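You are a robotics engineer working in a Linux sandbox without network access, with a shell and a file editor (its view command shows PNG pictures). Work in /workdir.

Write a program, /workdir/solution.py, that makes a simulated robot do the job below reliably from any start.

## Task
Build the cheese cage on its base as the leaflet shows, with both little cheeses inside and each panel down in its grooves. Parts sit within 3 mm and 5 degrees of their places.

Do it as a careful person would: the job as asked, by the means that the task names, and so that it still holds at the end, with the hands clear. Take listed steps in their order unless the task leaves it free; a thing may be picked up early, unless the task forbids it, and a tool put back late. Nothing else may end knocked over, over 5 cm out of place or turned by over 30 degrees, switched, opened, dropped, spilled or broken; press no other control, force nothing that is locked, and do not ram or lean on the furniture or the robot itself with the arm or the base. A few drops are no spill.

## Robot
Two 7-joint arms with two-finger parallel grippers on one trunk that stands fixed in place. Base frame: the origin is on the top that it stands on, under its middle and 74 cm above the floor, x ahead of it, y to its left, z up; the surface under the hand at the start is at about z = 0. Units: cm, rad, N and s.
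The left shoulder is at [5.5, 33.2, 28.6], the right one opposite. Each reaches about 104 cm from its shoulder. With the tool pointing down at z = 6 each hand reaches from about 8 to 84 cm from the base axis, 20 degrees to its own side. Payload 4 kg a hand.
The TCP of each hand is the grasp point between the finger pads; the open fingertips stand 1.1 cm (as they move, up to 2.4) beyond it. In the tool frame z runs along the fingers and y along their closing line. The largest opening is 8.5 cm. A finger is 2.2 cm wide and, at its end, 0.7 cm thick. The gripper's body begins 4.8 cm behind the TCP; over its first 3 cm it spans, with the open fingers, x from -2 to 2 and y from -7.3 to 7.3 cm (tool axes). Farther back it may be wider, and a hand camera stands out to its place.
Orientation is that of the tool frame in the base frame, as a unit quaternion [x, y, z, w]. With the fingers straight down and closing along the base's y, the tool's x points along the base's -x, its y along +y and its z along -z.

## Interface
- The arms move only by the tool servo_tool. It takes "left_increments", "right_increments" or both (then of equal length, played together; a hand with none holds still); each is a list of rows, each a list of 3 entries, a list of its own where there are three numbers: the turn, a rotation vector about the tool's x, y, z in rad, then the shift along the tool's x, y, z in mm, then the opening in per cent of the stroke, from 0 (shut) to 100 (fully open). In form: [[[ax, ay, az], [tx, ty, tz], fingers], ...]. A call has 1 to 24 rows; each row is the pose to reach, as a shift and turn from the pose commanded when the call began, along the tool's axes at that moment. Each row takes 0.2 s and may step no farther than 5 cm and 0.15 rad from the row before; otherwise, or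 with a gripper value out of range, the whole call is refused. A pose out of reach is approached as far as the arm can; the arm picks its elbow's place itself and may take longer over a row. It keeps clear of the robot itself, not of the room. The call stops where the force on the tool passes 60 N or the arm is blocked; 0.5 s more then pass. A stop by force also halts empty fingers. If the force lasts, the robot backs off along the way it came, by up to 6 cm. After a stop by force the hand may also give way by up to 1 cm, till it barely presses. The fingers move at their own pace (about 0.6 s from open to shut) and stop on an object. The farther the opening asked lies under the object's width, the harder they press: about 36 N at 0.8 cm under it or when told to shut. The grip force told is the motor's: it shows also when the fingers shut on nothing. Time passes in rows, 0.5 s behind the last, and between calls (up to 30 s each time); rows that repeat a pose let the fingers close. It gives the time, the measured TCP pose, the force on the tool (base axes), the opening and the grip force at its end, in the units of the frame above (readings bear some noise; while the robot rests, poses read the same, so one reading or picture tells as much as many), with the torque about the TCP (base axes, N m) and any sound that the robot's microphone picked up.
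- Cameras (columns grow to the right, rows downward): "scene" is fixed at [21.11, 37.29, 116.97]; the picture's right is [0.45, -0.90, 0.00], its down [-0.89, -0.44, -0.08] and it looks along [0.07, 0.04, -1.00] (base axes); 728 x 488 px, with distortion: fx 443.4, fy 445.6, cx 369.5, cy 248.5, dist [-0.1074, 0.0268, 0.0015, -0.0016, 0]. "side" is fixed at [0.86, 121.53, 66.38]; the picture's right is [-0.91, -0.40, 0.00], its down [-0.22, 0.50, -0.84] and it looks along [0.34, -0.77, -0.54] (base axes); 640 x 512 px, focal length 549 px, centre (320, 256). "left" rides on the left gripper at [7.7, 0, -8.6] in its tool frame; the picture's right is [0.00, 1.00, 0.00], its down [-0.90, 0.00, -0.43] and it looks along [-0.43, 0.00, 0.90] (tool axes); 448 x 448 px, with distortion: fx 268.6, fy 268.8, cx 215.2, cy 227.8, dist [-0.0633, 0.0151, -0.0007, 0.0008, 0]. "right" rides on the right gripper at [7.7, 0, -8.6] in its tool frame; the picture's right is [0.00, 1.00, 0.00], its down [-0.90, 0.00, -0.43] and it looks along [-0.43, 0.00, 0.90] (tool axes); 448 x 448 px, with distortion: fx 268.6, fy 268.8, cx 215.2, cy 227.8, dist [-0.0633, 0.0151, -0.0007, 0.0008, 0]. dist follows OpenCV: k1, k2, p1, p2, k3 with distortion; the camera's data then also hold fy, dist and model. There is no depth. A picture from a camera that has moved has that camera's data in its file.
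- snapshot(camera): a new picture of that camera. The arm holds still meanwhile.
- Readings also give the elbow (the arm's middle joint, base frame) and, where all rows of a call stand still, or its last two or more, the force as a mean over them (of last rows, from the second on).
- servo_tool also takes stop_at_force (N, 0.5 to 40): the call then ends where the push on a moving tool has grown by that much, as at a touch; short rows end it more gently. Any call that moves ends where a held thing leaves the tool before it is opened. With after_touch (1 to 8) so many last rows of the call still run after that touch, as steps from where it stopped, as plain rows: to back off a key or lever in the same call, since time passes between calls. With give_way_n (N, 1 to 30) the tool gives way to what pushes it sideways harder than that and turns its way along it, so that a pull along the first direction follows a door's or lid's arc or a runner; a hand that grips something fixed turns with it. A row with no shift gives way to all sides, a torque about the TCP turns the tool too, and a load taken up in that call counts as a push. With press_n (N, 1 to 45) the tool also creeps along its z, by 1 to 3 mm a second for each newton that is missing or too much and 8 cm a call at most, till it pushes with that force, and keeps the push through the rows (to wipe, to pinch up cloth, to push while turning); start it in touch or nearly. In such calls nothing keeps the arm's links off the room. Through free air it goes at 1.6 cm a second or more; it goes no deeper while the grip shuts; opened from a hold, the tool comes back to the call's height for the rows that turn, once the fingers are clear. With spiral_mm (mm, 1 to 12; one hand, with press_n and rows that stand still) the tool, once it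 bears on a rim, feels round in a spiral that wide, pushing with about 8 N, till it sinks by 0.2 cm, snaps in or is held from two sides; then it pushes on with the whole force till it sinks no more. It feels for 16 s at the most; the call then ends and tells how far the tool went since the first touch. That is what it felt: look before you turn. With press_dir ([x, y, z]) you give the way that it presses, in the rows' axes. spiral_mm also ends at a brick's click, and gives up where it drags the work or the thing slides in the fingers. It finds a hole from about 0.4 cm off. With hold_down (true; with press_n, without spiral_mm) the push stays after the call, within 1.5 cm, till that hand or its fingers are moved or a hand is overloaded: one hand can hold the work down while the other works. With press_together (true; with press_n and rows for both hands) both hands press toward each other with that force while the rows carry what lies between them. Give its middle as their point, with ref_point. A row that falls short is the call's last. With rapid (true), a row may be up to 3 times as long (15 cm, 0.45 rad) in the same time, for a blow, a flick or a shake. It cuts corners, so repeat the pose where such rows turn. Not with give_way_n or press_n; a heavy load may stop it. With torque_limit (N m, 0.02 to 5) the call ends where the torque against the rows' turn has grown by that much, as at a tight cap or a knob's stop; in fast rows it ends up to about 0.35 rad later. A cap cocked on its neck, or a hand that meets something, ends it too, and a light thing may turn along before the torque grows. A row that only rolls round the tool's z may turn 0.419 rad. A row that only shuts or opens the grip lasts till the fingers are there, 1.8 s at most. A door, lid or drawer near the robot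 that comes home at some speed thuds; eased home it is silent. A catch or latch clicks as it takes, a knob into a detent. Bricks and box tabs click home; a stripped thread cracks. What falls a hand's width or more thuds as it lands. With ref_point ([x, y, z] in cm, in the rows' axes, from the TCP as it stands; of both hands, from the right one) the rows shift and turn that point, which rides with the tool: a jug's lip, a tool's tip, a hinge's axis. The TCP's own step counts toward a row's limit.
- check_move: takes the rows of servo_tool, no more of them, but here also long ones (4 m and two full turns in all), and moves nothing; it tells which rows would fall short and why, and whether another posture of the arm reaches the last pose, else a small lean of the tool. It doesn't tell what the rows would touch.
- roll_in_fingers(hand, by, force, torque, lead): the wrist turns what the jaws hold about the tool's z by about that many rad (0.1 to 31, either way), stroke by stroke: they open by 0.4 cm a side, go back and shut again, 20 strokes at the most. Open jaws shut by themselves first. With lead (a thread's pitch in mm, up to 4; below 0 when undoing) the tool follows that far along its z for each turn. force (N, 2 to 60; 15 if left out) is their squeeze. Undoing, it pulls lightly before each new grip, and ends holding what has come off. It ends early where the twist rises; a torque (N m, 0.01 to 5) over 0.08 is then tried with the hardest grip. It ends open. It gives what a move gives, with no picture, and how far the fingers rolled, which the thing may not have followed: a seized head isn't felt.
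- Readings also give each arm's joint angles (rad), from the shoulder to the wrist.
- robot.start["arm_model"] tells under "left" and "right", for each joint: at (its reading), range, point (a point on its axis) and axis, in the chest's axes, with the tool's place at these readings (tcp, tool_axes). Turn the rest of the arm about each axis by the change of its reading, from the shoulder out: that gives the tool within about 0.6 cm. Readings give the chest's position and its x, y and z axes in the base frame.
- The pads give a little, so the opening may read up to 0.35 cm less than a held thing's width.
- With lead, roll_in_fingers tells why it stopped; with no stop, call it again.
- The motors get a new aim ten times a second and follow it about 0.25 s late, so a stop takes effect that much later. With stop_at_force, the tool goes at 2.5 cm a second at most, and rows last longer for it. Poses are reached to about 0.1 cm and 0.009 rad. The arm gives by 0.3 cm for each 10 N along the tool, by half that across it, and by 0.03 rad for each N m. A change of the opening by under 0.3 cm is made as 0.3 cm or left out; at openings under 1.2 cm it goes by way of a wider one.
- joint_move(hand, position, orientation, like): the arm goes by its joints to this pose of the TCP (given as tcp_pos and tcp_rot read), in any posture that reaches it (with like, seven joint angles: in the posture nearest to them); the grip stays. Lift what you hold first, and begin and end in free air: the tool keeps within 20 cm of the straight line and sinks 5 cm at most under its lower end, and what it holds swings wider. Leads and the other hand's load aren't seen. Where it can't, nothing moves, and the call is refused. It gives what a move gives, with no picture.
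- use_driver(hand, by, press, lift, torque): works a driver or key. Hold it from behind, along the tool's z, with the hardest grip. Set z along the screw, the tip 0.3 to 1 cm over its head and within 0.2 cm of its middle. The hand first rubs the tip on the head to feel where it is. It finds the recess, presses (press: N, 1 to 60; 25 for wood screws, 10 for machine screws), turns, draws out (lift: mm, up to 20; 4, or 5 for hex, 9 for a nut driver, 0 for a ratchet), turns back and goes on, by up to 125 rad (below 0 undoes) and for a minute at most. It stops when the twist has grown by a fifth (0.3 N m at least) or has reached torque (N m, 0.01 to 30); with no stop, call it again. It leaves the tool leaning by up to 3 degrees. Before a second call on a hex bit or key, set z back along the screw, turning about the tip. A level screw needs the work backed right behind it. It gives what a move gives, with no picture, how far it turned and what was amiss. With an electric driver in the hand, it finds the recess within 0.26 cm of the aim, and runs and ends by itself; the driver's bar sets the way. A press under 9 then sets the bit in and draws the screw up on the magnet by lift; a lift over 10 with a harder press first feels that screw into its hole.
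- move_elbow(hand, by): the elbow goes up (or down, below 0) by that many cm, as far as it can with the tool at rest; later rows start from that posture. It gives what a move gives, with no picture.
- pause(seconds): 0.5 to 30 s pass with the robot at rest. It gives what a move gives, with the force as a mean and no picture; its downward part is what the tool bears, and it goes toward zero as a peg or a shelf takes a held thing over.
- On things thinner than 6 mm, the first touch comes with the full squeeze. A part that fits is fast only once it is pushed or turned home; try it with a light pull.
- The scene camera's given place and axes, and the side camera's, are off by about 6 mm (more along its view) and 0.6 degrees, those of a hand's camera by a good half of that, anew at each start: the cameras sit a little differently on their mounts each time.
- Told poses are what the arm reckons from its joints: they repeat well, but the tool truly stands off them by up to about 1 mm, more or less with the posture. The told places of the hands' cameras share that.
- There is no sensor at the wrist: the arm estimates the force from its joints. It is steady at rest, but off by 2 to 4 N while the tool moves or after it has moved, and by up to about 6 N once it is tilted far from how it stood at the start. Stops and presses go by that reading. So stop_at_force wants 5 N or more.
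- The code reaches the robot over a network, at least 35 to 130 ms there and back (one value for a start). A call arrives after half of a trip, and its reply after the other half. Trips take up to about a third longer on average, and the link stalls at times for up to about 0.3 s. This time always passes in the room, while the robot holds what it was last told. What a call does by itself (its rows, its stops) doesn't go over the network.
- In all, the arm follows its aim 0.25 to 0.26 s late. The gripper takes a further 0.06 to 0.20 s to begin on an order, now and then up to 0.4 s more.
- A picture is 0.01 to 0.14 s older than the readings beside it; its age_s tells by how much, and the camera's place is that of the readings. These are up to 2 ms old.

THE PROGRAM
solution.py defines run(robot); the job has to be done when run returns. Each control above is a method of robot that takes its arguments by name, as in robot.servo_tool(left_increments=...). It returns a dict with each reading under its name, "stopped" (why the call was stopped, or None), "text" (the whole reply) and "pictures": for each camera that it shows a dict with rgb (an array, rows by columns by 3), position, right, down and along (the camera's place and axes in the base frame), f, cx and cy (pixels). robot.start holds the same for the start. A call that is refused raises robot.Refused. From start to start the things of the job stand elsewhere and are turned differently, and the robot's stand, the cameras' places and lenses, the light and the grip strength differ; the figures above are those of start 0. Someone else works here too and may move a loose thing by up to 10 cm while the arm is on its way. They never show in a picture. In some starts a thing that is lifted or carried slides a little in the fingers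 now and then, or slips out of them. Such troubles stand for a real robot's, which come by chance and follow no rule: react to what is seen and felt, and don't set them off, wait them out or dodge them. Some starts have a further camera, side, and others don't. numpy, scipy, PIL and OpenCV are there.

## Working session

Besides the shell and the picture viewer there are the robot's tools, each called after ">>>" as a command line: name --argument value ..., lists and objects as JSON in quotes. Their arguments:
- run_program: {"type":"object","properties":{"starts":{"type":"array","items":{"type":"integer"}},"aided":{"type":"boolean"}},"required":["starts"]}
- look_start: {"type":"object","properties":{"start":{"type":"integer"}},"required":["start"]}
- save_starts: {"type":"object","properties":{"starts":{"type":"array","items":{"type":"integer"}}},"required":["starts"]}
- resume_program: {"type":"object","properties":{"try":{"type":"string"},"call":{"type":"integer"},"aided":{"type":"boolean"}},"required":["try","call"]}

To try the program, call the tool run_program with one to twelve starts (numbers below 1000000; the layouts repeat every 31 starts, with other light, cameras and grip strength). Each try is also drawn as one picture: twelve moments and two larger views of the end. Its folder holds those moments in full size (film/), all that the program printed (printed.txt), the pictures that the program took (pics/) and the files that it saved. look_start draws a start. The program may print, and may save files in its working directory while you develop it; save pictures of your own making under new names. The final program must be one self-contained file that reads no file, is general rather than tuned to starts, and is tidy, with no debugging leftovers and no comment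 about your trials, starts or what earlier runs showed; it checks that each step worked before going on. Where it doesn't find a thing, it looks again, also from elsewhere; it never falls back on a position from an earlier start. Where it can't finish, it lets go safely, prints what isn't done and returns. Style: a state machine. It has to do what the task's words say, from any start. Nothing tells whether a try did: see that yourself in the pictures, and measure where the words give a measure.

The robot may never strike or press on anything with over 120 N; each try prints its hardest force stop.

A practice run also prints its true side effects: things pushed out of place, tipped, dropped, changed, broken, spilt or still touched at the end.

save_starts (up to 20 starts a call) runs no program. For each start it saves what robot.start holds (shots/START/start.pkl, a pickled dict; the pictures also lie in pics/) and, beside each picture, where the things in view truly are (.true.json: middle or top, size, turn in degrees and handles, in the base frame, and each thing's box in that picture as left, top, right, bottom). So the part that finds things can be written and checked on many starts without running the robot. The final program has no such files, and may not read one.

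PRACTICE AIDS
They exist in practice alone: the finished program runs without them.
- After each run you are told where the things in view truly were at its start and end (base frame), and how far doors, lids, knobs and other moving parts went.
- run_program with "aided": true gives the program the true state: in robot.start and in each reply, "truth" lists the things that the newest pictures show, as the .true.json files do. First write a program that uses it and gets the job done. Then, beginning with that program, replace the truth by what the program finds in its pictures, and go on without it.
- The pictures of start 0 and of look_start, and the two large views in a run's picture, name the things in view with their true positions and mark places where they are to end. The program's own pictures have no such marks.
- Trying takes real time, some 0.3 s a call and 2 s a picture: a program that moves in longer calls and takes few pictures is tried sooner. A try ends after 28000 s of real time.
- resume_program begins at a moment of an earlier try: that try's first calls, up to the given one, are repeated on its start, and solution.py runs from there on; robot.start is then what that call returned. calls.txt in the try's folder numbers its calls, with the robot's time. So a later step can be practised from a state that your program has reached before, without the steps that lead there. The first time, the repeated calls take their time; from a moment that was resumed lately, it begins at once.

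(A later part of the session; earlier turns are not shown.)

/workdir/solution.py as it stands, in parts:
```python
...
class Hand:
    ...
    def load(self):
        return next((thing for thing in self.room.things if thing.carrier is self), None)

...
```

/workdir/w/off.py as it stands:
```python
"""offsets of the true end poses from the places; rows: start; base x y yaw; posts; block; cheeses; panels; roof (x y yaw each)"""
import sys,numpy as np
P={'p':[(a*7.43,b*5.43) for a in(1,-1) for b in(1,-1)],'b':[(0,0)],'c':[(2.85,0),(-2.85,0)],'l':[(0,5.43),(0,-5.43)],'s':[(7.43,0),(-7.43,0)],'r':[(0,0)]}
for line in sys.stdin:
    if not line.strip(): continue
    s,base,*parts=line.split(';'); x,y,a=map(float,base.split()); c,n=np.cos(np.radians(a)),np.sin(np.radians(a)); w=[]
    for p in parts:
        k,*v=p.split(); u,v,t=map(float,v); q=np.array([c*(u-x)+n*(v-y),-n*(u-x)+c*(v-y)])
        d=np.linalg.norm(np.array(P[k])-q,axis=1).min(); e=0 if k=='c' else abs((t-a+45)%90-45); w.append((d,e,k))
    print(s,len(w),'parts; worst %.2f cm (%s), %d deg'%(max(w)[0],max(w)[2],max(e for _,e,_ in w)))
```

View /workdir/w/a.png

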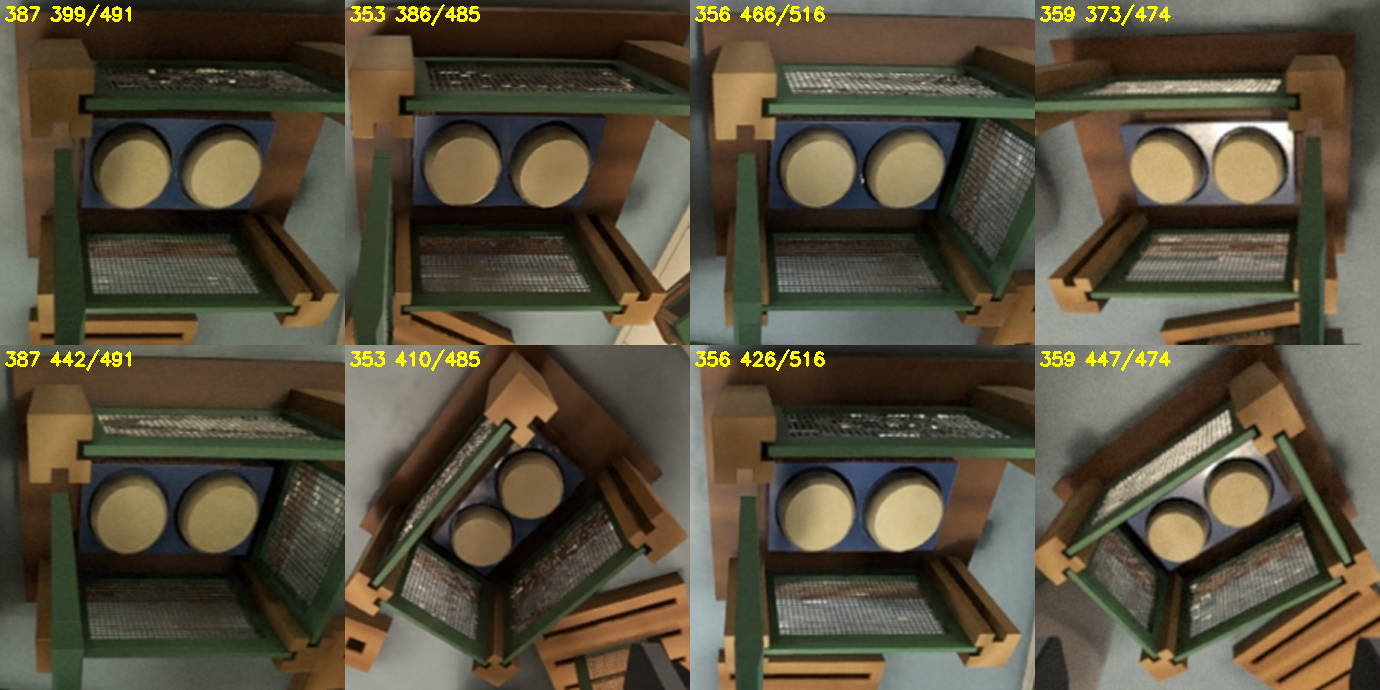

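>>> run_program --starts '[388,389,390,391,392,393,394,395,396,397,398,399]'

```text
start 388: the program ran to its end; ended at 763 s after 436 calls; force stops 0; side effects: none; picture: runs/069_start388/film.png
truly, at the start (base frame, cm): cheese cage base middle [41.6, 46.2, 1.6], turned 94.0 degrees; grooved post middle [15.1, 70.6, 6.6], turned -78.0 degrees; grooved post middle [16.4, 64.7, 6.6], turned -78.0 degrees; grooved post middle [17.6, 58.8, 6.6], turned -78.0 degrees; grooved post middle [18.8, 53.0, 6.6], turned -78.0 degrees; draining block middle [31.0, 76.3, 0.9], turned 135.0 degrees; little cheese middle [17.8, 35.4, 1.1], turned 107.0 degrees; little cheese middle [16.6, 17.5, 1.1], turned -130.0 degrees; long gauze panel middle [38.2, 14.4, 5.6], turned 8.0 degrees; long gauze panel middle [37.5, 18.7, 5.6], turned 8.0 degrees; short gauze panel middle [36.9, 23.1, 5.6], turned 8.0 degrees; short gauze panel middle [36.3, 27.4, 5.6], turned 8.0 degrees; cage roof middle [51.6, 75.9, 2.7], turned 97.0 degrees; small beech board middle [24.0, 1.0, 0.4], turned -90.0 degrees; panel holder middle [37.2, 20.9, 1.1], turned 8.0 degrees; oak stave middle [31.3, -19.3, 5.2], turned -90.0 degrees
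truly, at the end (base frame, cm): cheese cage base middle [41.6, 46.2, 1.6], turned 94.0 degrees; grooved post middle [46.5, 54.0, 6.8], turned -175.0 degrees; grooved post middle [36.7, 38.3, 6.8], turned 4.0 degrees; grooved post middle [35.6, 53.2, 6.8], turned -86.0 degrees; grooved post middle [47.7, 39.1, 6.8], turned 94.0 degrees; draining block middle [41.6, 46.2, 3.5], turned 94.0 degrees; little cheese middle [41.4, 49.0, 4.9], turned -174.0 degrees; little cheese middle [41.7, 43.5, 4.9], turned -137.0 degrees; long gauze panel middle [36.2, 45.7, 7.6], turned 94.0 degrees; long gauze panel middle [47.1, 46.5, 7.6], turned 94.0 degrees; short gauze panel middle [41.1, 53.6, 7.6], turned -176.0 degrees; short gauze panel middle [42.2, 38.7, 7.6], turned 4.0 degrees; cage roof middle [41.7, 46.2, 14.2], turned 94.0 degrees
The cheese cage is built.

start 389: the program ran to its end; ended at 1202 s after 654 calls; force stops 0; side effects: none; picture: runs/069_start389/film.png
truly, at the start (base frame, cm): cheese cage base middle [45.1, 1.0, 1.6], turned 4.0 degrees; grooved post middle [17.3, -23.0, 6.6], turned -8.0 degrees; grooved post middle [23.2, -23.8, 6.6], turned -8.0 degrees; grooved post middle [29.2, -24.7, 6.6], turned -8.0 degrees; grooved post middle [35.1, -25.6, 6.6], turned -8.0 degrees; draining block middle [18.8, -5.8, 0.9], turned 22.0 degrees; little cheese middle [82.1, 2.3, 1.1], turned 22.0 degrees; little cheese middle [96.3, -3.5, 1.1], turned -109.0 degrees; long gauze panel middle [73.2, -6.0, 5.6], turned 88.0 degrees; long gauze panel middle [68.8, -5.9, 5.6], turned 88.0 degrees; short gauze panel middle [64.4, -5.7, 5.6], turned 88.0 degrees; short gauze panel middle [60.0, -5.5, 5.6], turned 88.0 degrees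; cage roof middle [19.7, 14.3, 2.7], turned -20.0 degrees; leaflet middle [58.9, 25.8, 13.3], turned 0.0 degrees; post holder middle [26.2, -24.3, 1.2], turned -8.0 degrees; panel holder middle [66.6, -5.8, 1.1], turned 88.0 degrees
truly, at the end (base frame, cm): cheese cage base middle [45.1, 1.0, 1.6], turned 4.0 degrees; grooved post middle [53.0, -3.9, 6.8], turned 93.0 degrees; grooved post middle [38.1, -5.0, 6.8], turned 4.0 degrees; grooved post middle [37.3, 6.0, 6.8], turned -86.0 degrees; grooved post middle [52.2, 7.0, 6.8], turned -177.0 degrees; draining block middle [45.2, 1.1, 3.5], turned 4.0 degrees; little cheese middle [42.3, 0.8, 4.9], turned 40.0 degrees; little cheese middle [48.1, 1.1, 4.9], turned -2.0 degrees; long gauze panel middle [44.7, 6.4, 7.6], turned 4.0 degrees; long gauze panel middle [45.5, -4.4, 7.6], turned -176.0 degrees; short gauze panel middle [52.5, 1.6, 7.6], turned 94.0 degrees; short gauze panel middle [37.7, 0.6, 7.6], turned 94.0 degrees; cage roof middle [45.2, 1.0, 14.2], turned 4.0 degrees; leaflet middle [15.0, 58.1, 13.3], turned 180.0 degrees
lift: the draining block has left the fingers
grasp: the draining block is not where it was
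carry: the right arm stopped (right hand): the held thing left the tool; the commanded pose is now the measured one
The cheese cage is built.

start 390: the program ran to its end; ended at 696 s after 403 calls; force stops 0; side effects: none; picture: runs/069_start390/film.png
truly, at the start (base frame, cm): cheese cage base middle [25.7, 32.6, 1.6], turned 168.0 degrees; grooved post middle [19.6, 66.6, 6.6], turned -104.0 degrees; grooved post middle [18.1, 60.8, 6.6], turned -104.0 degrees; grooved post middle [16.6, 55.0, 6.6], turned -104.0 degrees; grooved post middle [15.1, 49.2, 6.6], turned -104.0 degrees; draining block middle [34.2, 54.3, 0.9], turned 85.0 degrees; little cheese middle [37.3, 7.7, 1.1], turned -72.0 degrees; little cheese middle [37.4, -15.7, 1.1], turned 156.0 degrees; long gauze panel middle [22.3, 2.3, 5.6], turned 0.0 degrees; long gauze panel middle [22.3, 6.7, 5.6], turned 0.0 degrees; short gauze panel middle [22.4, 11.1, 5.6], turned 0.0 degrees; short gauze panel middle [22.4, 15.5, 5.6], turned 0.0 degrees; cage roof middle [55.2, 62.0, 2.7], turned -18.0 degrees; leaflet middle [59.6, 17.2, 13.3], turned -93.0 degrees; post holder middle [17.3, 57.9, 1.2], turned -104.0 degrees; panel holder middle [22.3, 8.9, 1.1], turned 0.0 degrees
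truly, at the end (base frame, cm): cheese cage base middle [25.7, 32.6, 1.6], turned 168.0 degrees; grooved post middle [31.9, 25.8, 6.8], turned 78.0 degrees; grooved post middle [34.1, 36.5, 6.8], turned 168.0 degrees; grooved post middle [17.3, 28.8, 6.8], turned -12.0 degrees; grooved post middle [19.5, 39.5, 6.8], turned -102.0 degrees; draining block middle [25.8, 32.6, 3.5], turned -12.0 degrees; little cheese middle [28.5, 32.0, 4.9], turned -129.0 degrees; little cheese middle [22.9, 33.1, 4.9], turned 82.0 degrees; long gauze panel middle [26.8, 38.0, 7.6], turned -12.0 degrees; long gauze panel middle [24.6, 27.3, 7.6], turned -11.0 degrees; short gauze panel middle [33.0, 31.2, 7.6], turned 79.0 degrees; short gauze panel middle [18.5, 34.1, 7.6], turned 78.0 degrees; cage roof middle [25.6, 32.7, 14.2], turned -12.0 degrees
The cheese cage is built.

start 391: the program ran to its end; ended at 748 s after 429 calls; force stops 0; side effects: none; picture: runs/069_start391/film.png
truly, at the start (base frame, cm): cheese cage base middle [26.5, 29.8, 1.6], turned -14.0 degrees; grooved post middle [22.8, 66.3, 6.6], turned -101.0 degrees; grooved post middle [21.7, 60.4, 6.6], turned -101.0 degrees; grooved post middle [20.6, 54.5, 6.6], turned -101.0 degrees; grooved post middle [19.5, 48.6, 6.6], turned -101.0 degrees; draining block middle [33.9, 63.5, 0.9], turned -99.0 degrees; little cheese middle [13.2, -9.3, 1.5], turned 12.0 degrees; little cheese middle [28.7, -15.1, 1.1], turned 67.0 degrees; long gauze panel middle [27.8, 1.9, 5.6], turned 0.0 degrees; long gauze panel middle [27.8, 6.3, 5.6], turned 0.0 degrees; short gauze panel middle [27.8, 10.7, 5.6], turned 0.0 degrees; short gauze panel middle [27.8, 15.1, 5.6], turned 0.0 degrees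; cage roof middle [50.3, 58.5, 2.7], turned -112.0 degrees; post holder middle [21.1, 57.5, 1.2], turned -101.0 degrees; panel holder middle [27.8, 8.5, 1.1], turned 0.0 degrees; leaflet middle [59.5, 16.8, 13.3], turned -70.0 degrees
truly, at the end (base frame, cm): cheese cage base middle [26.5, 29.8, 1.6], turned -14.0 degrees; grooved post middle [18.0, 26.3, 6.8], turned -14.0 degrees; grooved post middle [35.1, 33.4, 6.8], turned 166.0 degrees; grooved post middle [32.5, 22.8, 6.8], turned 77.0 degrees; grooved post middle [20.6, 36.9, 6.8], turned -104.0 degrees; draining block middle [26.5, 29.8, 3.5], turned 166.0 degrees; little cheese middle [29.2, 29.2, 4.9], turned 45.0 degrees; little cheese middle [23.8, 30.5, 4.9], turned 54.0 degrees; long gauze panel middle [25.2, 24.6, 7.6], turned -14.0 degrees; long gauze panel middle [27.9, 35.2, 7.6], turned -14.0 degrees; short gauze panel middle [19.3, 31.7, 7.6], turned 76.0 degrees; short gauze panel middle [33.8, 28.2, 7.6], turned 76.0 degrees; cage roof middle [26.5, 29.9, 14.2], turned 166.0 degrees
The cheese cage is built.

start 392: the program ran to its end; ended at 690 s after 391 calls; force stops 0; side effects: none; picture: runs/069_start392/film.png
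truly, at the start (base frame, cm): cheese cage base middle [44.2, 3.1, 1.6], turned -107.0 degrees; grooved post middle [18.4, -23.5, 6.6], turned 17.0 degrees; grooved post middle [24.1, -21.8, 6.6], turned 17.0 degrees; grooved post middle [29.9, -20.0, 6.6], turned 17.0 degrees; grooved post middle [35.6, -18.3, 6.6], turned 17.0 degrees; draining block middle [14.2, -6.4, 0.9], turned -32.0 degrees; little cheese middle [44.8, -27.2, 1.1], turned 67.0 degrees; little cheese middle [86.1, -1.0, 1.1], turned -136.0 degrees; long gauze panel middle [72.9, -17.0, 5.6], turned 89.0 degrees; long gauze panel middle [68.5, -17.0, 5.6], turned 89.0 degrees; short gauze panel middle [64.1, -16.9, 5.6], turned 89.0 degrees; short gauze panel middle [59.7, -16.9, 5.6], turned 89.0 degrees; cage roof middle [20.8, 10.4, 2.7], turned -5.0 degrees; leaflet middle [52.0, 31.7, 13.3], turned 1.0 degrees; post holder middle [27.0, -20.9, 1.2], turned 17.0 degrees; panel holder middle [66.3, -16.9, 1.1], turned 89.0 degrees
truly, at the end (base frame, cm): cheese cage base middle [44.2, 3.1, 1.6], turned -107.0 degrees; grooved post middle [41.2, 11.8, 6.8], turned -107.0 degrees; grooved post middle [47.2, -5.7, 6.8], turned 73.0 degrees; grooved post middle [51.6, 8.6, 6.8], turned 162.0 degrees; grooved post middle [36.7, -2.4, 6.8], turned -17.0 degrees; draining block middle [44.2, 3.2, 3.5], turned 73.0 degrees; little cheese middle [45.1, 5.8, 4.9], turned 65.0 degrees; little cheese middle [43.3, 0.4, 4.9], turned 146.0 degrees; long gauze panel middle [39.0, 4.7, 7.6], turned 73.0 degrees; long gauze panel middle [49.3, 1.4, 7.6], turned 73.0 degrees; short gauze panel middle [46.4, 10.2, 7.6], turned 163.0 degrees; short gauze panel middle [41.9, -4.0, 7.6], turned 163.0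 degrees; cage roof middle [44.2, 3.1, 14.2], turned -107.0 degrees; leaflet middle [15.0, 58.1, 13.3], turned 180.0 degrees
The cheese cage is built.

start 393: the program ran to its end; ended at 683 s after 408 calls; force stops 0; side effects: none; picture: runs/069_start393/film.png
truly, at the start (base frame, cm): cheese cage base middle [28.6, 48.2, 1.6], turned -178.0 degrees; grooved post middle [5.6, 74.3, 6.6], turned -90.0 degrees; grooved post middle [5.6, 68.3, 6.6], turned -90.0 degrees; grooved post middle [5.6, 62.3, 6.6], turned -90.0 degrees; grooved post middle [5.7, 56.3, 6.6], turned -90.0 degrees; draining block middle [30.1, 78.2, 0.9], turned -92.0 degrees; little cheese middle [44.7, 40.3, 1.1], turned -132.0 degrees; little cheese middle [40.9, 27.1, 1.1], turned -121.0 degrees; long gauze panel middle [23.0, 20.5, 5.6], turned 2.0 degrees; long gauze panel middle [22.8, 24.9, 5.6], turned 2.0 degrees; short gauze panel middle [22.6, 29.3, 5.6], turned 2.0 degrees; short gauze panel middle [22.5, 33.7, 5.6], turned 2.0 degrees; cage roof middle [50.0, 72.5, 2.7], turned 178.0 degrees; oak stave middle [26.3, -14.3, 5.2], turned -90.0 degrees; leaflet middle [60.2, 39.8, 13.3], turned -89.0 degrees; small beech board middle [19.0, 6.0, 0.4], turned -90.0 degrees
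truly, at the end (base frame, cm): cheese cage base middle [28.6, 48.2, 1.6], turned -178.0 degrees; grooved post middle [21.3, 42.4, 6.8], turned 2.0 degrees; grooved post middle [35.8, 54.0, 6.8], turned -178.0 degrees; grooved post middle [36.3, 43.1, 6.8], turned 93.0 degrees; grooved post middle [20.9, 53.4, 6.8], turned -87.0 degrees; draining block middle [28.5, 48.3, 3.5], turned -178.0 degrees; little cheese middle [31.4, 48.3, 4.9], turned 110.0 degrees; little cheese middle [25.8, 48.1, 4.9], turned -136.0 degrees; long gauze panel middle [28.8, 42.8, 7.6], turned 3.0 degrees; long gauze panel middle [28.4, 53.6, 7.6], turned 3.0 degrees; short gauze panel middle [36.0, 48.6, 7.6], turned 92.0 degrees; short gauze panel middle [21.2, 47.8, 7.6], turned 92.0 degrees; cage roof middle [28.6, 48.2, 14.2], turned -178.0 degrees; post holder middle [5.6, 65.3, 1.2], turned -90.0 degrees
The cheese cage is built.

start 394: the program ran to its end; ended at 716 s after 424 calls; force stops 0; side effects: none; picture: runs/069_start394/film.png
truly, at the start (base frame, cm): cheese cage base middle [44.0, -11.7, 1.6], turned -2.0 degrees; grooved post middle [6.4, -13.5, 6.6], turned -6.0 degrees; grooved post middle [12.4, -14.1, 6.6], turned -6.0 degrees; grooved post middle [18.3, -14.8, 6.6], turned -6.0 degrees; grooved post middle [24.3, -15.4, 6.6], turned -6.0 degrees; draining block middle [13.8, -2.7, 0.9], turned 172.0 degrees; little cheese middle [89.3, -21.0, 1.1], turned 50.0 degrees; little cheese middle [70.6, -22.8, 1.1], turned -17.0 degrees; long gauze panel middle [72.8, -3.7, 5.6], turned 100.0 degrees; long gauze panel middle [68.4, -4.5, 5.6], turned 100.0 degrees; short gauze panel middle [64.1, -5.2, 5.6], turned 100.0 degrees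; short gauze panel middle [59.7, -5.9, 5.6], turned 100.0 degrees; cage roof middle [19.9, 17.4, 2.7], turned -9.0 degrees; leaflet middle [57.4, 27.9, 13.3], turned 9.0 degrees; panel holder middle [66.2, -4.8, 1.1], turned 100.0 degrees
truly, at the end (base frame, cm): cheese cage base middle [44.0, -11.7, 1.6], turned -2.0 degrees; grooved post middle [51.3, -17.4, 6.8], turned 89.0 degrees; grooved post middle [51.6, -6.5, 6.8], turned 178.0 degrees; grooved post middle [36.7, -6.0, 6.8], turned -91.0 degrees; grooved post middle [36.4, -16.9, 6.8], turned -2.0 degrees; draining block middle [44.0, -11.7, 3.5], turned 178.0 degrees; little cheese middle [41.2, -11.7, 4.9], turned 167.0 degrees; little cheese middle [46.9, -11.8, 4.9], turned 25.0 degrees; long gauze panel middle [43.9, -17.1, 7.6], turned 178.0 degrees; long gauze panel middle [44.1, -6.3, 7.6], turned 178.0 degrees; short gauze panel middle [36.6, -11.5, 7.6], turned 88.0 degrees; short gauze panel middle [51.4, -12.0, 7.6], turned 89.0 degrees; cage roof middle [44.0, -11.7, 14.2], turned 178.0 degrees; leaflet middle [15.0, 58.1, 13.3], turned 180.0 degrees
The cheese cage is built.

start 395: the program ran to its end; ended at 884 s after 514 calls; force stops 0; side effects: none; picture: runs/069_start395/film.png
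truly, at the start (base frame, cm): cheese cage base middle [44.6, -14.3, 1.6], turned -82.0 degrees; grooved post middle [10.1, -22.2, 6.6], turned 22.0 degrees; grooved post middle [15.6, -19.9, 6.6], turned 22.0 degrees; grooved post middle [21.2, -17.6, 6.6], turned 22.0 degrees; grooved post middle [26.7, -15.3, 6.6], turned 22.0 degrees; draining block middle [26.6, -3.1, 0.9], turned 5.0 degrees; little cheese middle [85.7, -24.7, 1.1], turned 84.0 degrees; little cheese middle [74.6, -2.0, 1.1], turned -84.0 degrees; long gauze panel middle [71.2, -17.4, 5.6], turned 87.0 degrees; long gauze panel middle [66.8, -17.2, 5.6], turned 87.0 degrees; short gauze panel middle [62.4, -17.0, 5.6], turned 87.0 degrees; short gauze panel middle [58.0, -16.8, 5.6], turned 87.0 degrees; cage roof middle [24.4, 16.3, 2.7], turned 25.0 degrees; leaflet middle [64.0, 15.4, 13.3], turned 8.0 degrees; panel holder middle [64.6, -17.1, 1.1], turned 87.0 degrees; post holder middle [18.4, -18.7, 1.2], turned 22.0 degrees
truly, at the end (base frame, cm): cheese cage base middle [44.7, -14.3, 1.6], turned -82.0 degrees; grooved post middle [49.2, -6.2, 6.8], turned -173.0 degrees; grooved post middle [51.1, -20.9, 6.8], turned 98.0 degrees; grooved post middle [38.3, -7.5, 6.8], turned -82.0 degrees; grooved post middle [40.2, -22.4, 6.8], turned 7.0 degrees; draining block middle [44.7, -14.2, 3.5], turned -82.0 degrees; little cheese middle [45.1, -17.1, 4.9], turned 62.0 degrees; little cheese middle [44.3, -11.5, 4.9], turned -121.0 degrees; long gauze panel middle [39.3, -14.9, 7.6], turned 98.0 degrees; long gauze panel middle [50.1, -13.5, 7.6], turned 98.0 degrees; short gauze panel middle [43.8, -6.9, 7.6], turned -173.0 degrees; short gauze panel middle [45.7, -21.6, 7.6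], turned 8.0 degrees; cage roof middle [44.8, -14.3, 14.2], turned -83.0 degrees; leaflet middle [15.0, 58.1, 13.3], turned 180.0 degrees
grasp: the cheese is not where it was
The cheese cage is built.

start 396: the program ran to its end; ended at 911 s after 513 calls; force stops 0; side effects: none; picture: runs/069_start396/film.png
truly, at the start (base frame, cm): cheese cage base middle [33.7, 41.0, 1.6], turned -99.0 degrees; grooved post middle [10.4, 74.5, 6.6], turned -54.0 degrees; grooved post middle [13.9, 69.7, 6.6], turned -54.0 degrees; grooved post middle [17.5, 64.9, 6.6], turned -54.0 degrees; grooved post middle [21.1, 60.0, 6.6], turned -54.0 degrees; draining block middle [32.8, 69.2, 0.9], turned -71.0 degrees; little cheese middle [13.0, 7.8, 1.9], turned -154.0 degrees; little cheese middle [32.0, 3.6, 1.1], turned -93.0 degrees; long gauze panel middle [32.2, 12.6, 5.6], turned 5.0 degrees; long gauze panel middle [31.9, 17.0, 5.6], turned 5.0 degrees; short gauze panel middle [31.5, 21.4, 5.6], turned 5.0 degrees; short gauze panel middle [31.1, 25.8, 5.6], turned 5.0 degrees; cage roof middle [64.0, 60.0, 2.7], turned -91.0 degrees; panel holder middle [31.7, 19.2, 1.1], turned 5.0 degrees; oak stave middle [31.3, -19.3, 5.2], turned -90.0 degrees; oak stave middle [26.5, -19.3, 5.2], turned -90.0 degrees
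truly, at the end (base frame, cm): cheese cage base middle [33.7, 40.9, 1.6], turned -99.0 degrees; grooved post middle [40.3, 47.4, 6.8], turned 171.0 degrees; grooved post middle [27.1, 34.4, 6.8], turned -9.0 degrees; grooved post middle [37.9, 32.7, 6.8], turned 81.0 degrees; little cheese middle [33.4, 38.2, 4.9], turned -13.0 degrees; little cheese middle [34.2, 43.8, 4.9], turned -27.0 degrees; long gauze panel middle [28.3, 41.9, 7.6], turned 81.0 degrees; long gauze panel middle [39.1, 40.1, 7.6], turned 81.0 degrees; short gauze panel middle [32.5, 33.6, 7.6], turned -9.0 degrees; short gauze panel middle [35.0, 48.4, 7.6], turned 171.0 degrees; cage roof middle [33.7, 41.0, 14.2], turned -99.0 degrees
carry: the left arm stopped (left hand): the held thing left the tool; the commanded pose is now the measured one
The cheese cage is built.

start 397: the program ran to its end; ended at 791 s after 458 calls; force stops 0; side effects: none; picture: runs/069_start397/film.png
truly, at the start (base frame, cm): cheese cage base middle [43.5, -10.5, 1.6], turned -79.0 degrees; grooved post middle [11.2, -15.9, 6.6], turned 10.0 degrees; grooved post middle [17.1, -14.9, 6.6], turned 10.0 degrees; grooved post middle [23.0, -13.9, 6.6], turned 10.0 degrees; grooved post middle [28.9, -12.9, 6.6], turned 10.0 degrees; draining block middle [17.1, -4.1, 0.9], turned 1.0 degrees; little cheese middle [63.3, 3.6, 1.1], turned -151.0 degrees; little cheese middle [93.4, -17.5, 1.5], turned 172.0 degrees; long gauze panel middle [71.7, -19.0, 5.6], turned 72.0 degrees; long gauze panel middle [67.5, -17.6, 5.6], turned 72.0 degrees; short gauze panel middle [63.3, -16.3, 5.6], turned 72.0 degrees; short gauze panel middle [59.1, -15.0, 5.6], turned 72.0 degrees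; cage roof middle [19.8, 15.2, 2.7], turned 29.0 degrees; leaflet middle [56.8, 29.1, 13.3], turned 10.0 degrees; panel holder middle [65.4, -17.0, 1.1], turned 72.0 degrees; post holder middle [20.0, -14.4, 1.2], turned 10.0 degrees
truly, at the end (base frame, cm): cheese cage base middle [43.5, -10.4, 1.6], turned -79.0 degrees; grooved post middle [47.3, -2.1, 6.8], turned -169.0 degrees; grooved post middle [50.3, -16.7, 6.8], turned 101.0 degrees; grooved post middle [36.6, -4.2, 6.8], turned -78.0 degrees; grooved post middle [39.6, -18.8, 6.8], turned 11.0 degrees; draining block middle [43.4, -10.4, 3.5], turned -78.0 degrees; little cheese middle [44.0, -13.2, 4.9], turned 175.0 degrees; little cheese middle [42.9, -7.5, 4.9], turned 80.0 degrees; long gauze panel middle [48.8, -9.4, 7.6], turned 101.0 degrees; long gauze panel middle [38.1, -11.4, 7.6], turned 101.0 degrees; short gauze panel middle [42.0, -3.1, 7.6], turned -169.0 degrees; short gauze panel middle [44.9, -17.7, 7.6], turned 11.0 degrees; cage roof middle [43.6, -10.4, 14.2], turned -79.0 degrees; leaflet middle [15.0, 58.1, 13.3], turned 180.0 degrees
The cheese cage is built.

start 398: the program ran to its end; ended at 824 s after 463 calls; force stops 0; side effects: none; picture: runs/069_start398/film.png
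truly, at the start (base frame, cm): cheese cage base middle [33.6, 38.2, 1.6], turned -173.0 degrees; grooved post middle [14.6, 72.1, 6.6], turned -89.0 degrees; grooved post middle [14.6, 66.1, 6.6], turned -89.0 degrees; grooved post middle [14.7, 60.1, 6.6], turned -89.0 degrees; grooved post middle [14.8, 54.1, 6.6], turned -89.0 degrees; draining block middle [29.7, 61.8, 0.9], turned -63.0 degrees; little cheese middle [24.0, 3.7, 1.6], turned -149.0 degrees; little cheese middle [44.0, 1.9, 1.1], turned -51.0 degrees; long gauze panel middle [23.5, 11.5, 5.6], turned 3.0 degrees; long gauze panel middle [23.3, 15.8, 5.6], turned 3.0 degrees; short gauze panel middle [23.0, 20.2, 5.6], turned 3.0 degrees; short gauze panel middle [22.8, 24.6, 5.6], turned 3.0 degrees; cage roof middle [51.6, 65.9, 2.7], turned -37.0 degrees; small beech board middle [28.4, 0.4, 0.4], turned -90.0 degrees; oak stave middle [31.3, -19.3, 5.2], turned -90.0 degrees; oak stave middle [26.5, -19.3, 5.2], turned -90.0 degrees
truly, at the end (base frame, cm): cheese cage base middle [33.6, 38.2, 1.6], turned -173.0 degrees; grooved post middle [27.0, 31.8, 6.8], turned 7.0 degrees; grooved post middle [41.8, 33.8, 6.8], turned 98.0 degrees; grooved post middle [25.5, 42.7, 6.8], turned -82.0 degrees; grooved post middle [40.3, 44.6, 6.8], turned -172.0 degrees; draining block middle [33.7, 38.2, 3.5], turned -172.0 degrees; little cheese middle [30.8, 37.9, 4.9], turned 46.0 degrees; long gauze panel middle [32.9, 43.7, 7.6], turned 7.0 degrees; long gauze panel middle [34.4, 32.8, 7.6], turned 7.0 degrees; short gauze panel middle [41.0, 39.1, 7.6], turned 97.0 degrees; short gauze panel middle [26.3, 37.2, 7.6], turned -82.0 degrees; cage roof middle [33.6, 38.3, 14.2], turned 7.0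 degrees; post holder middle [14.7, 63.1, 1.2], turned -89.0 degrees
grasp: the roof is not where it was
The cheese cage is built.

start 399: the program ran to its end; ended at 852 s after 465 calls; force stops 0; side effects: none; picture: runs/069_start399/film.png
truly, at the start (base frame, cm): cheese cage base middle [25.7, 30.6, 1.6], turned -19.0 degrees; grooved post middle [15.1, 64.2, 6.6], turned -67.0 degrees; grooved post middle [17.5, 58.7, 6.6], turned -67.0 degrees; grooved post middle [19.8, 53.2, 6.6], turned -67.0 degrees; grooved post middle [22.1, 47.6, 6.6], turned -67.0 degrees; draining block middle [38.2, 54.0, 0.9], turned -76.0 degrees; little cheese middle [11.9, -9.0, 1.1], turned 113.0 degrees; little cheese middle [33.2, -16.7, 1.9], turned 0.0 degrees; long gauze panel middle [24.4, 2.0, 5.6], turned -4.0 degrees; long gauze panel middle [24.7, 6.4, 5.6], turned -4.0 degrees; short gauze panel middle [25.0, 10.8, 5.6], turned -4.0 degrees; short gauze panel middle [25.3, 15.2, 5.6], turned -4.0 degrees; cage roof middle [61.9, 57.9, 2.7], turned -14.0 degrees; panel holder middle [24.8, 8.6, 1.1], turned -4.0 degrees; leaflet middle [59.6, 16.0, 13.3], turned -76.0 degrees; small beech board middle [32.1, -12.9, 0.4], turned -100.0 degrees
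truly, at the end (base frame, cm): cheese cage base middle [25.7, 30.6, 1.6], turned -19.0 degrees; grooved post middle [34.5, 33.4, 6.8], turned 161.0 degrees; grooved post middle [31.0, 23.0, 6.8], turned 71.0 degrees; grooved post middle [20.4, 38.3, 6.8], turned -109.0 degrees; grooved post middle [16.8, 27.9, 6.8], turned -19.0 degrees; draining block middle [25.8, 30.6, 3.5], turned 161.0 degrees; little cheese middle [28.4, 29.8, 4.9], turned 169.0 degrees; little cheese middle [23.0, 31.6, 4.9], turned 11.0 degrees; long gauze panel middle [23.9, 25.5, 7.6], turned -19.0 degrees; long gauze panel middle [27.5, 35.8, 7.6], turned -19.0 degrees; short gauze panel middle [32.7, 28.3, 7.6], turned 71.0 degrees; cage roof middle [25.7, 30.6, 14.2], turned -19.0 degrees
The cheese cage is built.
```

```bash
cd /workdir/w; python3 off.py <<'E'
388;41.6 46.2 94;p 46.5 54 -175;p 36.7 38.3 4;p 35.6 53.2 -86;p 47.7 39.1 94;b 41.6 46.2 94;c 41.4 49 0;c 41.7 43.5 0;l 36.2 45.7 94;l 47.1 46.5 94;s 41.1 53.6 -176;s 42.2 38.7 4;r 41.7 46.2 94
389;45.1 1 4;p 53 -3.9 93;p 38.1 -5 4;p 37.3 6 -86;p 52.2 7 -177;b 45.2 1.1 4;c 42.3 .8 0;c 48.1 1.1 0;l 44.7 6.4 4;l 45.5 -4.4 -176;s 52.5 1.6 94;s 37.7 .6 94;r 45.2 1 4
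390;25.7 32.6 168;p 31.9 25.8 78;p 34.1 36.5 168;p 17.3 28.8 -12;p 19.5 39.5 -102;b 25.8 32.6 -12;c 28.5 32 0;c 22.9 33.1 0;l 26.8 38 -12;l 24.6 27.3 -11;s 33 31.2 79;s 18.5 34.1 78;r 25.6 32.7 -12
391;26.5 29.8 -14;p 18 26.3 -14;p 35.1 33.4 166;p 32.5 22.8 77;p 20.6 36.9 -104;b 26.5 29.8 166;c 29.2 29.2 0;c 23.8 30.5 0;l 25.2 24.6 -14;l 27.9 35.2 -14;s 19.3 31.7 76;s 33.8 28.2 76;r 26.5 29.9 166
392;44.2 3.1 -107;p 41.2 11.8 -107;p 47.2 -5.7 73;p 51.6 8.6 162;p 36.7 -2.4 -17;b 44.2 3.2 73;c 45.1 5.8 0;c 43.3 .4 0;l 39 4.7 73;l 49.3 1.4 73;s 46.4 10.2 163;s 41.9 -4 163;r 44.2 3.1 -107
393;28.6 48.2 -178;p 21.3 42.4 2;p 35.8 54 -178;p 36.3 43.1 93;p 20.9 53.4 -87;b 28.5 48.3 -178;c 31.4 48.3 0;c 25.8 48.1 0;l 28.8 42.8 3;l 28.4 53.6 3;s 36 48.6 92;s 21.2 47.8 92;r 28.6 48.2 -178
394;44 -11.7 -2;p 51.3 -17.4 89;p 51.6 -6.5 178;p 36.7 -6 -91;p 36.4 -16.9 -2;b 44 -11.7 178;c 41.2 -11.7 0;c 46.9 -11.8 0;l 43.9 -17.1 178;l 44.1 -6.3 178;s 36.6 -11.5 88;s 51.4 -12 89;r 44 -11.7 178
395;44.7 -14.3 -82;p 49.2 -6.2 -173;p 51.1 -20.9 98;p 38.3 -7.5 -82;p 40.2 -22.4 7;b 44.7 -14.2 -82;c 45.1 -17.1 0;c 44.3 -11.5 0;l 39.3 -14.9 98;l 50.1 -13.5 98;s 43.8 -6.9 -173;s 45.7 -21.6 8;r 44.8 -14.3 -83
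396;33.7 40.9 -99;p 40.3 47.4 171;p 27.1 34.4 -9;p 37.9 32.7 81;c 33.4 38.2 0;c 34.2 43.8 0;l 28.3 41.9 81;l 39.1 40.1 81;s 32.5 33.6 -9;s 35 48.4 171;r 33.7 41 -99
397;43.5 -10.4 -79;p 47.3 -2.1 -169;p 50.3 -16.7 101;p 36.6 -4.2 -78;p 39.6 -18.8 11;b 43.4 -10.4 -78;c 44 -13.2 0;c 42.9 -7.5 0;l 48.8 -9.4 101;l 38.1 -11.4 101;s 42 -3.1 -169;s 44.9 -17.7 11;r 43.6 -10.4 -79
398;33.6 38.2 -173;p 27 31.8 7;p 41.8 33.8 98;p 25.5 42.7 -82;p 40.3 44.6 -172;b 33.7 38.2 -172;c 30.8 37.9 0;l 32.9 43.7 7;l 34.4 32.8 7;s 41 39.1 97;s 26.3 37.2 -82;r 33.6 38.3 7
399;25.7 30.6 -19;p 34.5 33.4 161;p 31 23 71;p 20.4 38.3 -109;p 16.8 27.9 -19;b 25.8 30.6 161;c 28.4 29.8 0;c 23 31.6 0;l 23.9 25.5 -19;l 27.5 35.8 -19;s 32.7 28.3 71;r 25.7 30.6 -19
E
python3 - <<'E'
import glob,json,os,cv2,numpy as np
ims=[]
for s,x,y in ((396,33.7,40.9),(398,33.6,38.2),(399,25.7,30.6)):
    c=np.array([x,y,6.]); got=[]
    for f in sorted(glob.glob(f'../runs/069_start{s}/pics/*.json')):
        if 'scene' in f or 'side' in f: continue
        j=json.load(open(f)); r=c-j['position']; z=r@j['along']
        u,v=j['cx']+j['f']*(r@j['right'])/z,j['cy']+j['f']*(r@j['down'])/z
        if 0<z<40 and 120<u<330 and 90<v<260: got.append(f)
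    ims.append(np.hstack([cv2.putText(cv2.resize(cv2.imread(f[:-4]+'png'),(330,330)),f'{s} '+os.path.basename(f)[:3],(4,20),0,.6,(0,255,255),2) for f in got[-4:]]))
cv2.imwrite('a.png',np.vstack(ims))
E
cmp ../solution.py final_v9.py && cmp ../solution.py ../runs/069_start399/solution.py && echo "delivered = tried"; grep -nE "truth|pickle|\bopen\(|\blog\(|TODO" ../solution.py; cat ../runs/06[89]_start*/printed.txt | cut -c1-70 | sort | uniq -c
```

```text
388 12 parts; worst 0.18 cm (p), 1 deg
389 12 parts; worst 0.19 cm (c), 1 deg
390 12 parts; worst 0.15 cm (s), 1 deg
391 12 parts; worst 0.22 cm (s), 1 deg
392 12 parts; worst 0.15 cm (l), 1 deg
393 12 parts; worst 0.14 cm (s), 1 deg
394 12 parts; worst 0.11 cm (c), 1 deg
395 12 parts; worst 0.20 cm (p), 1 deg
396 10 parts; worst 0.21 cm (s), 0 deg
397 12 parts; worst 0.16 cm (p), 1 deg
398 11 parts; worst 0.18 cm (p), 1 deg
399 11 parts; worst 0.15 cm (p), 0 deg
delivered = tried
452:# Colours as log(red / green) and log(blue / green), less those of the table top, with their spreads.
522:        self.image, self.hue = np.float16(image), np.float16(np.log(soft[..., [0, 2]] / soft[..., [1]]))
550:        return np.log(cv2.GaussianBlur(np.float32(self.lens["rgb"]), (0, 0), 0.8) + 10)
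     24 The cheese cage is built.
      1 approach: the left hand can't reach there
      1 carry: the left arm stopped (left hand): the held thing left the tool;
      1 carry: the right arm stopped (right hand): the held thing left the too
      1 grasp: the cheese is not where it was
      1 grasp: the draining block is not where it was
      1 grasp: the roof is not where it was
      2 lift: the draining block has left the fingers
```

View /workdir/w/a.png

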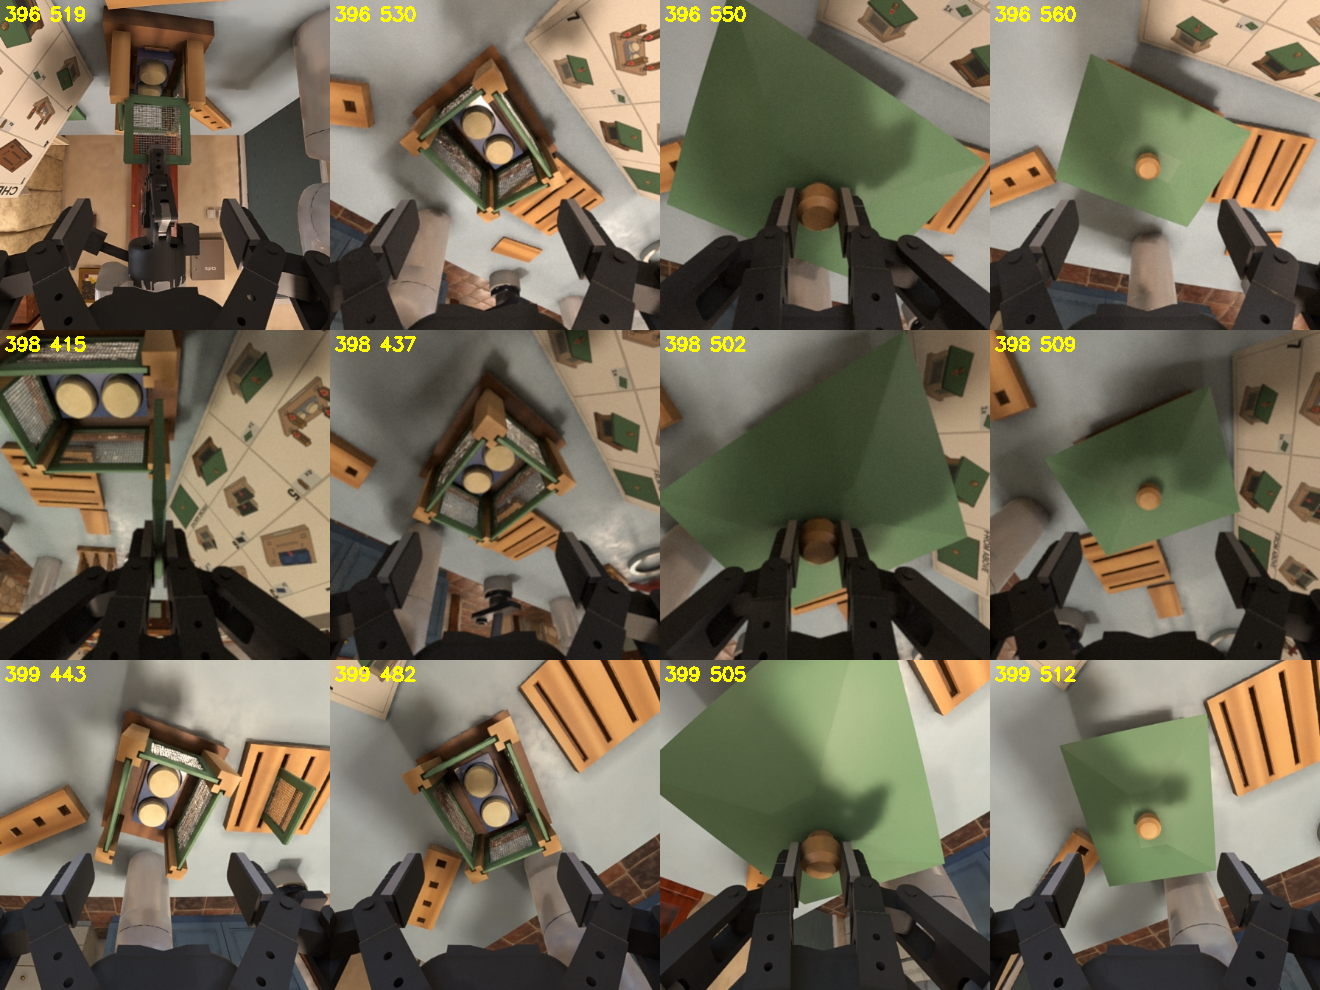

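```bash
cd /workdir && cmp solution.py w/final_v9.py && echo same && python -m py_compile solution.py && echo compiles && wc -l solution.py && grep -n "truth\|open(\|imwrite\|pickle" solution.py | head
```

```text
same
compiles
2267 solution.py
```

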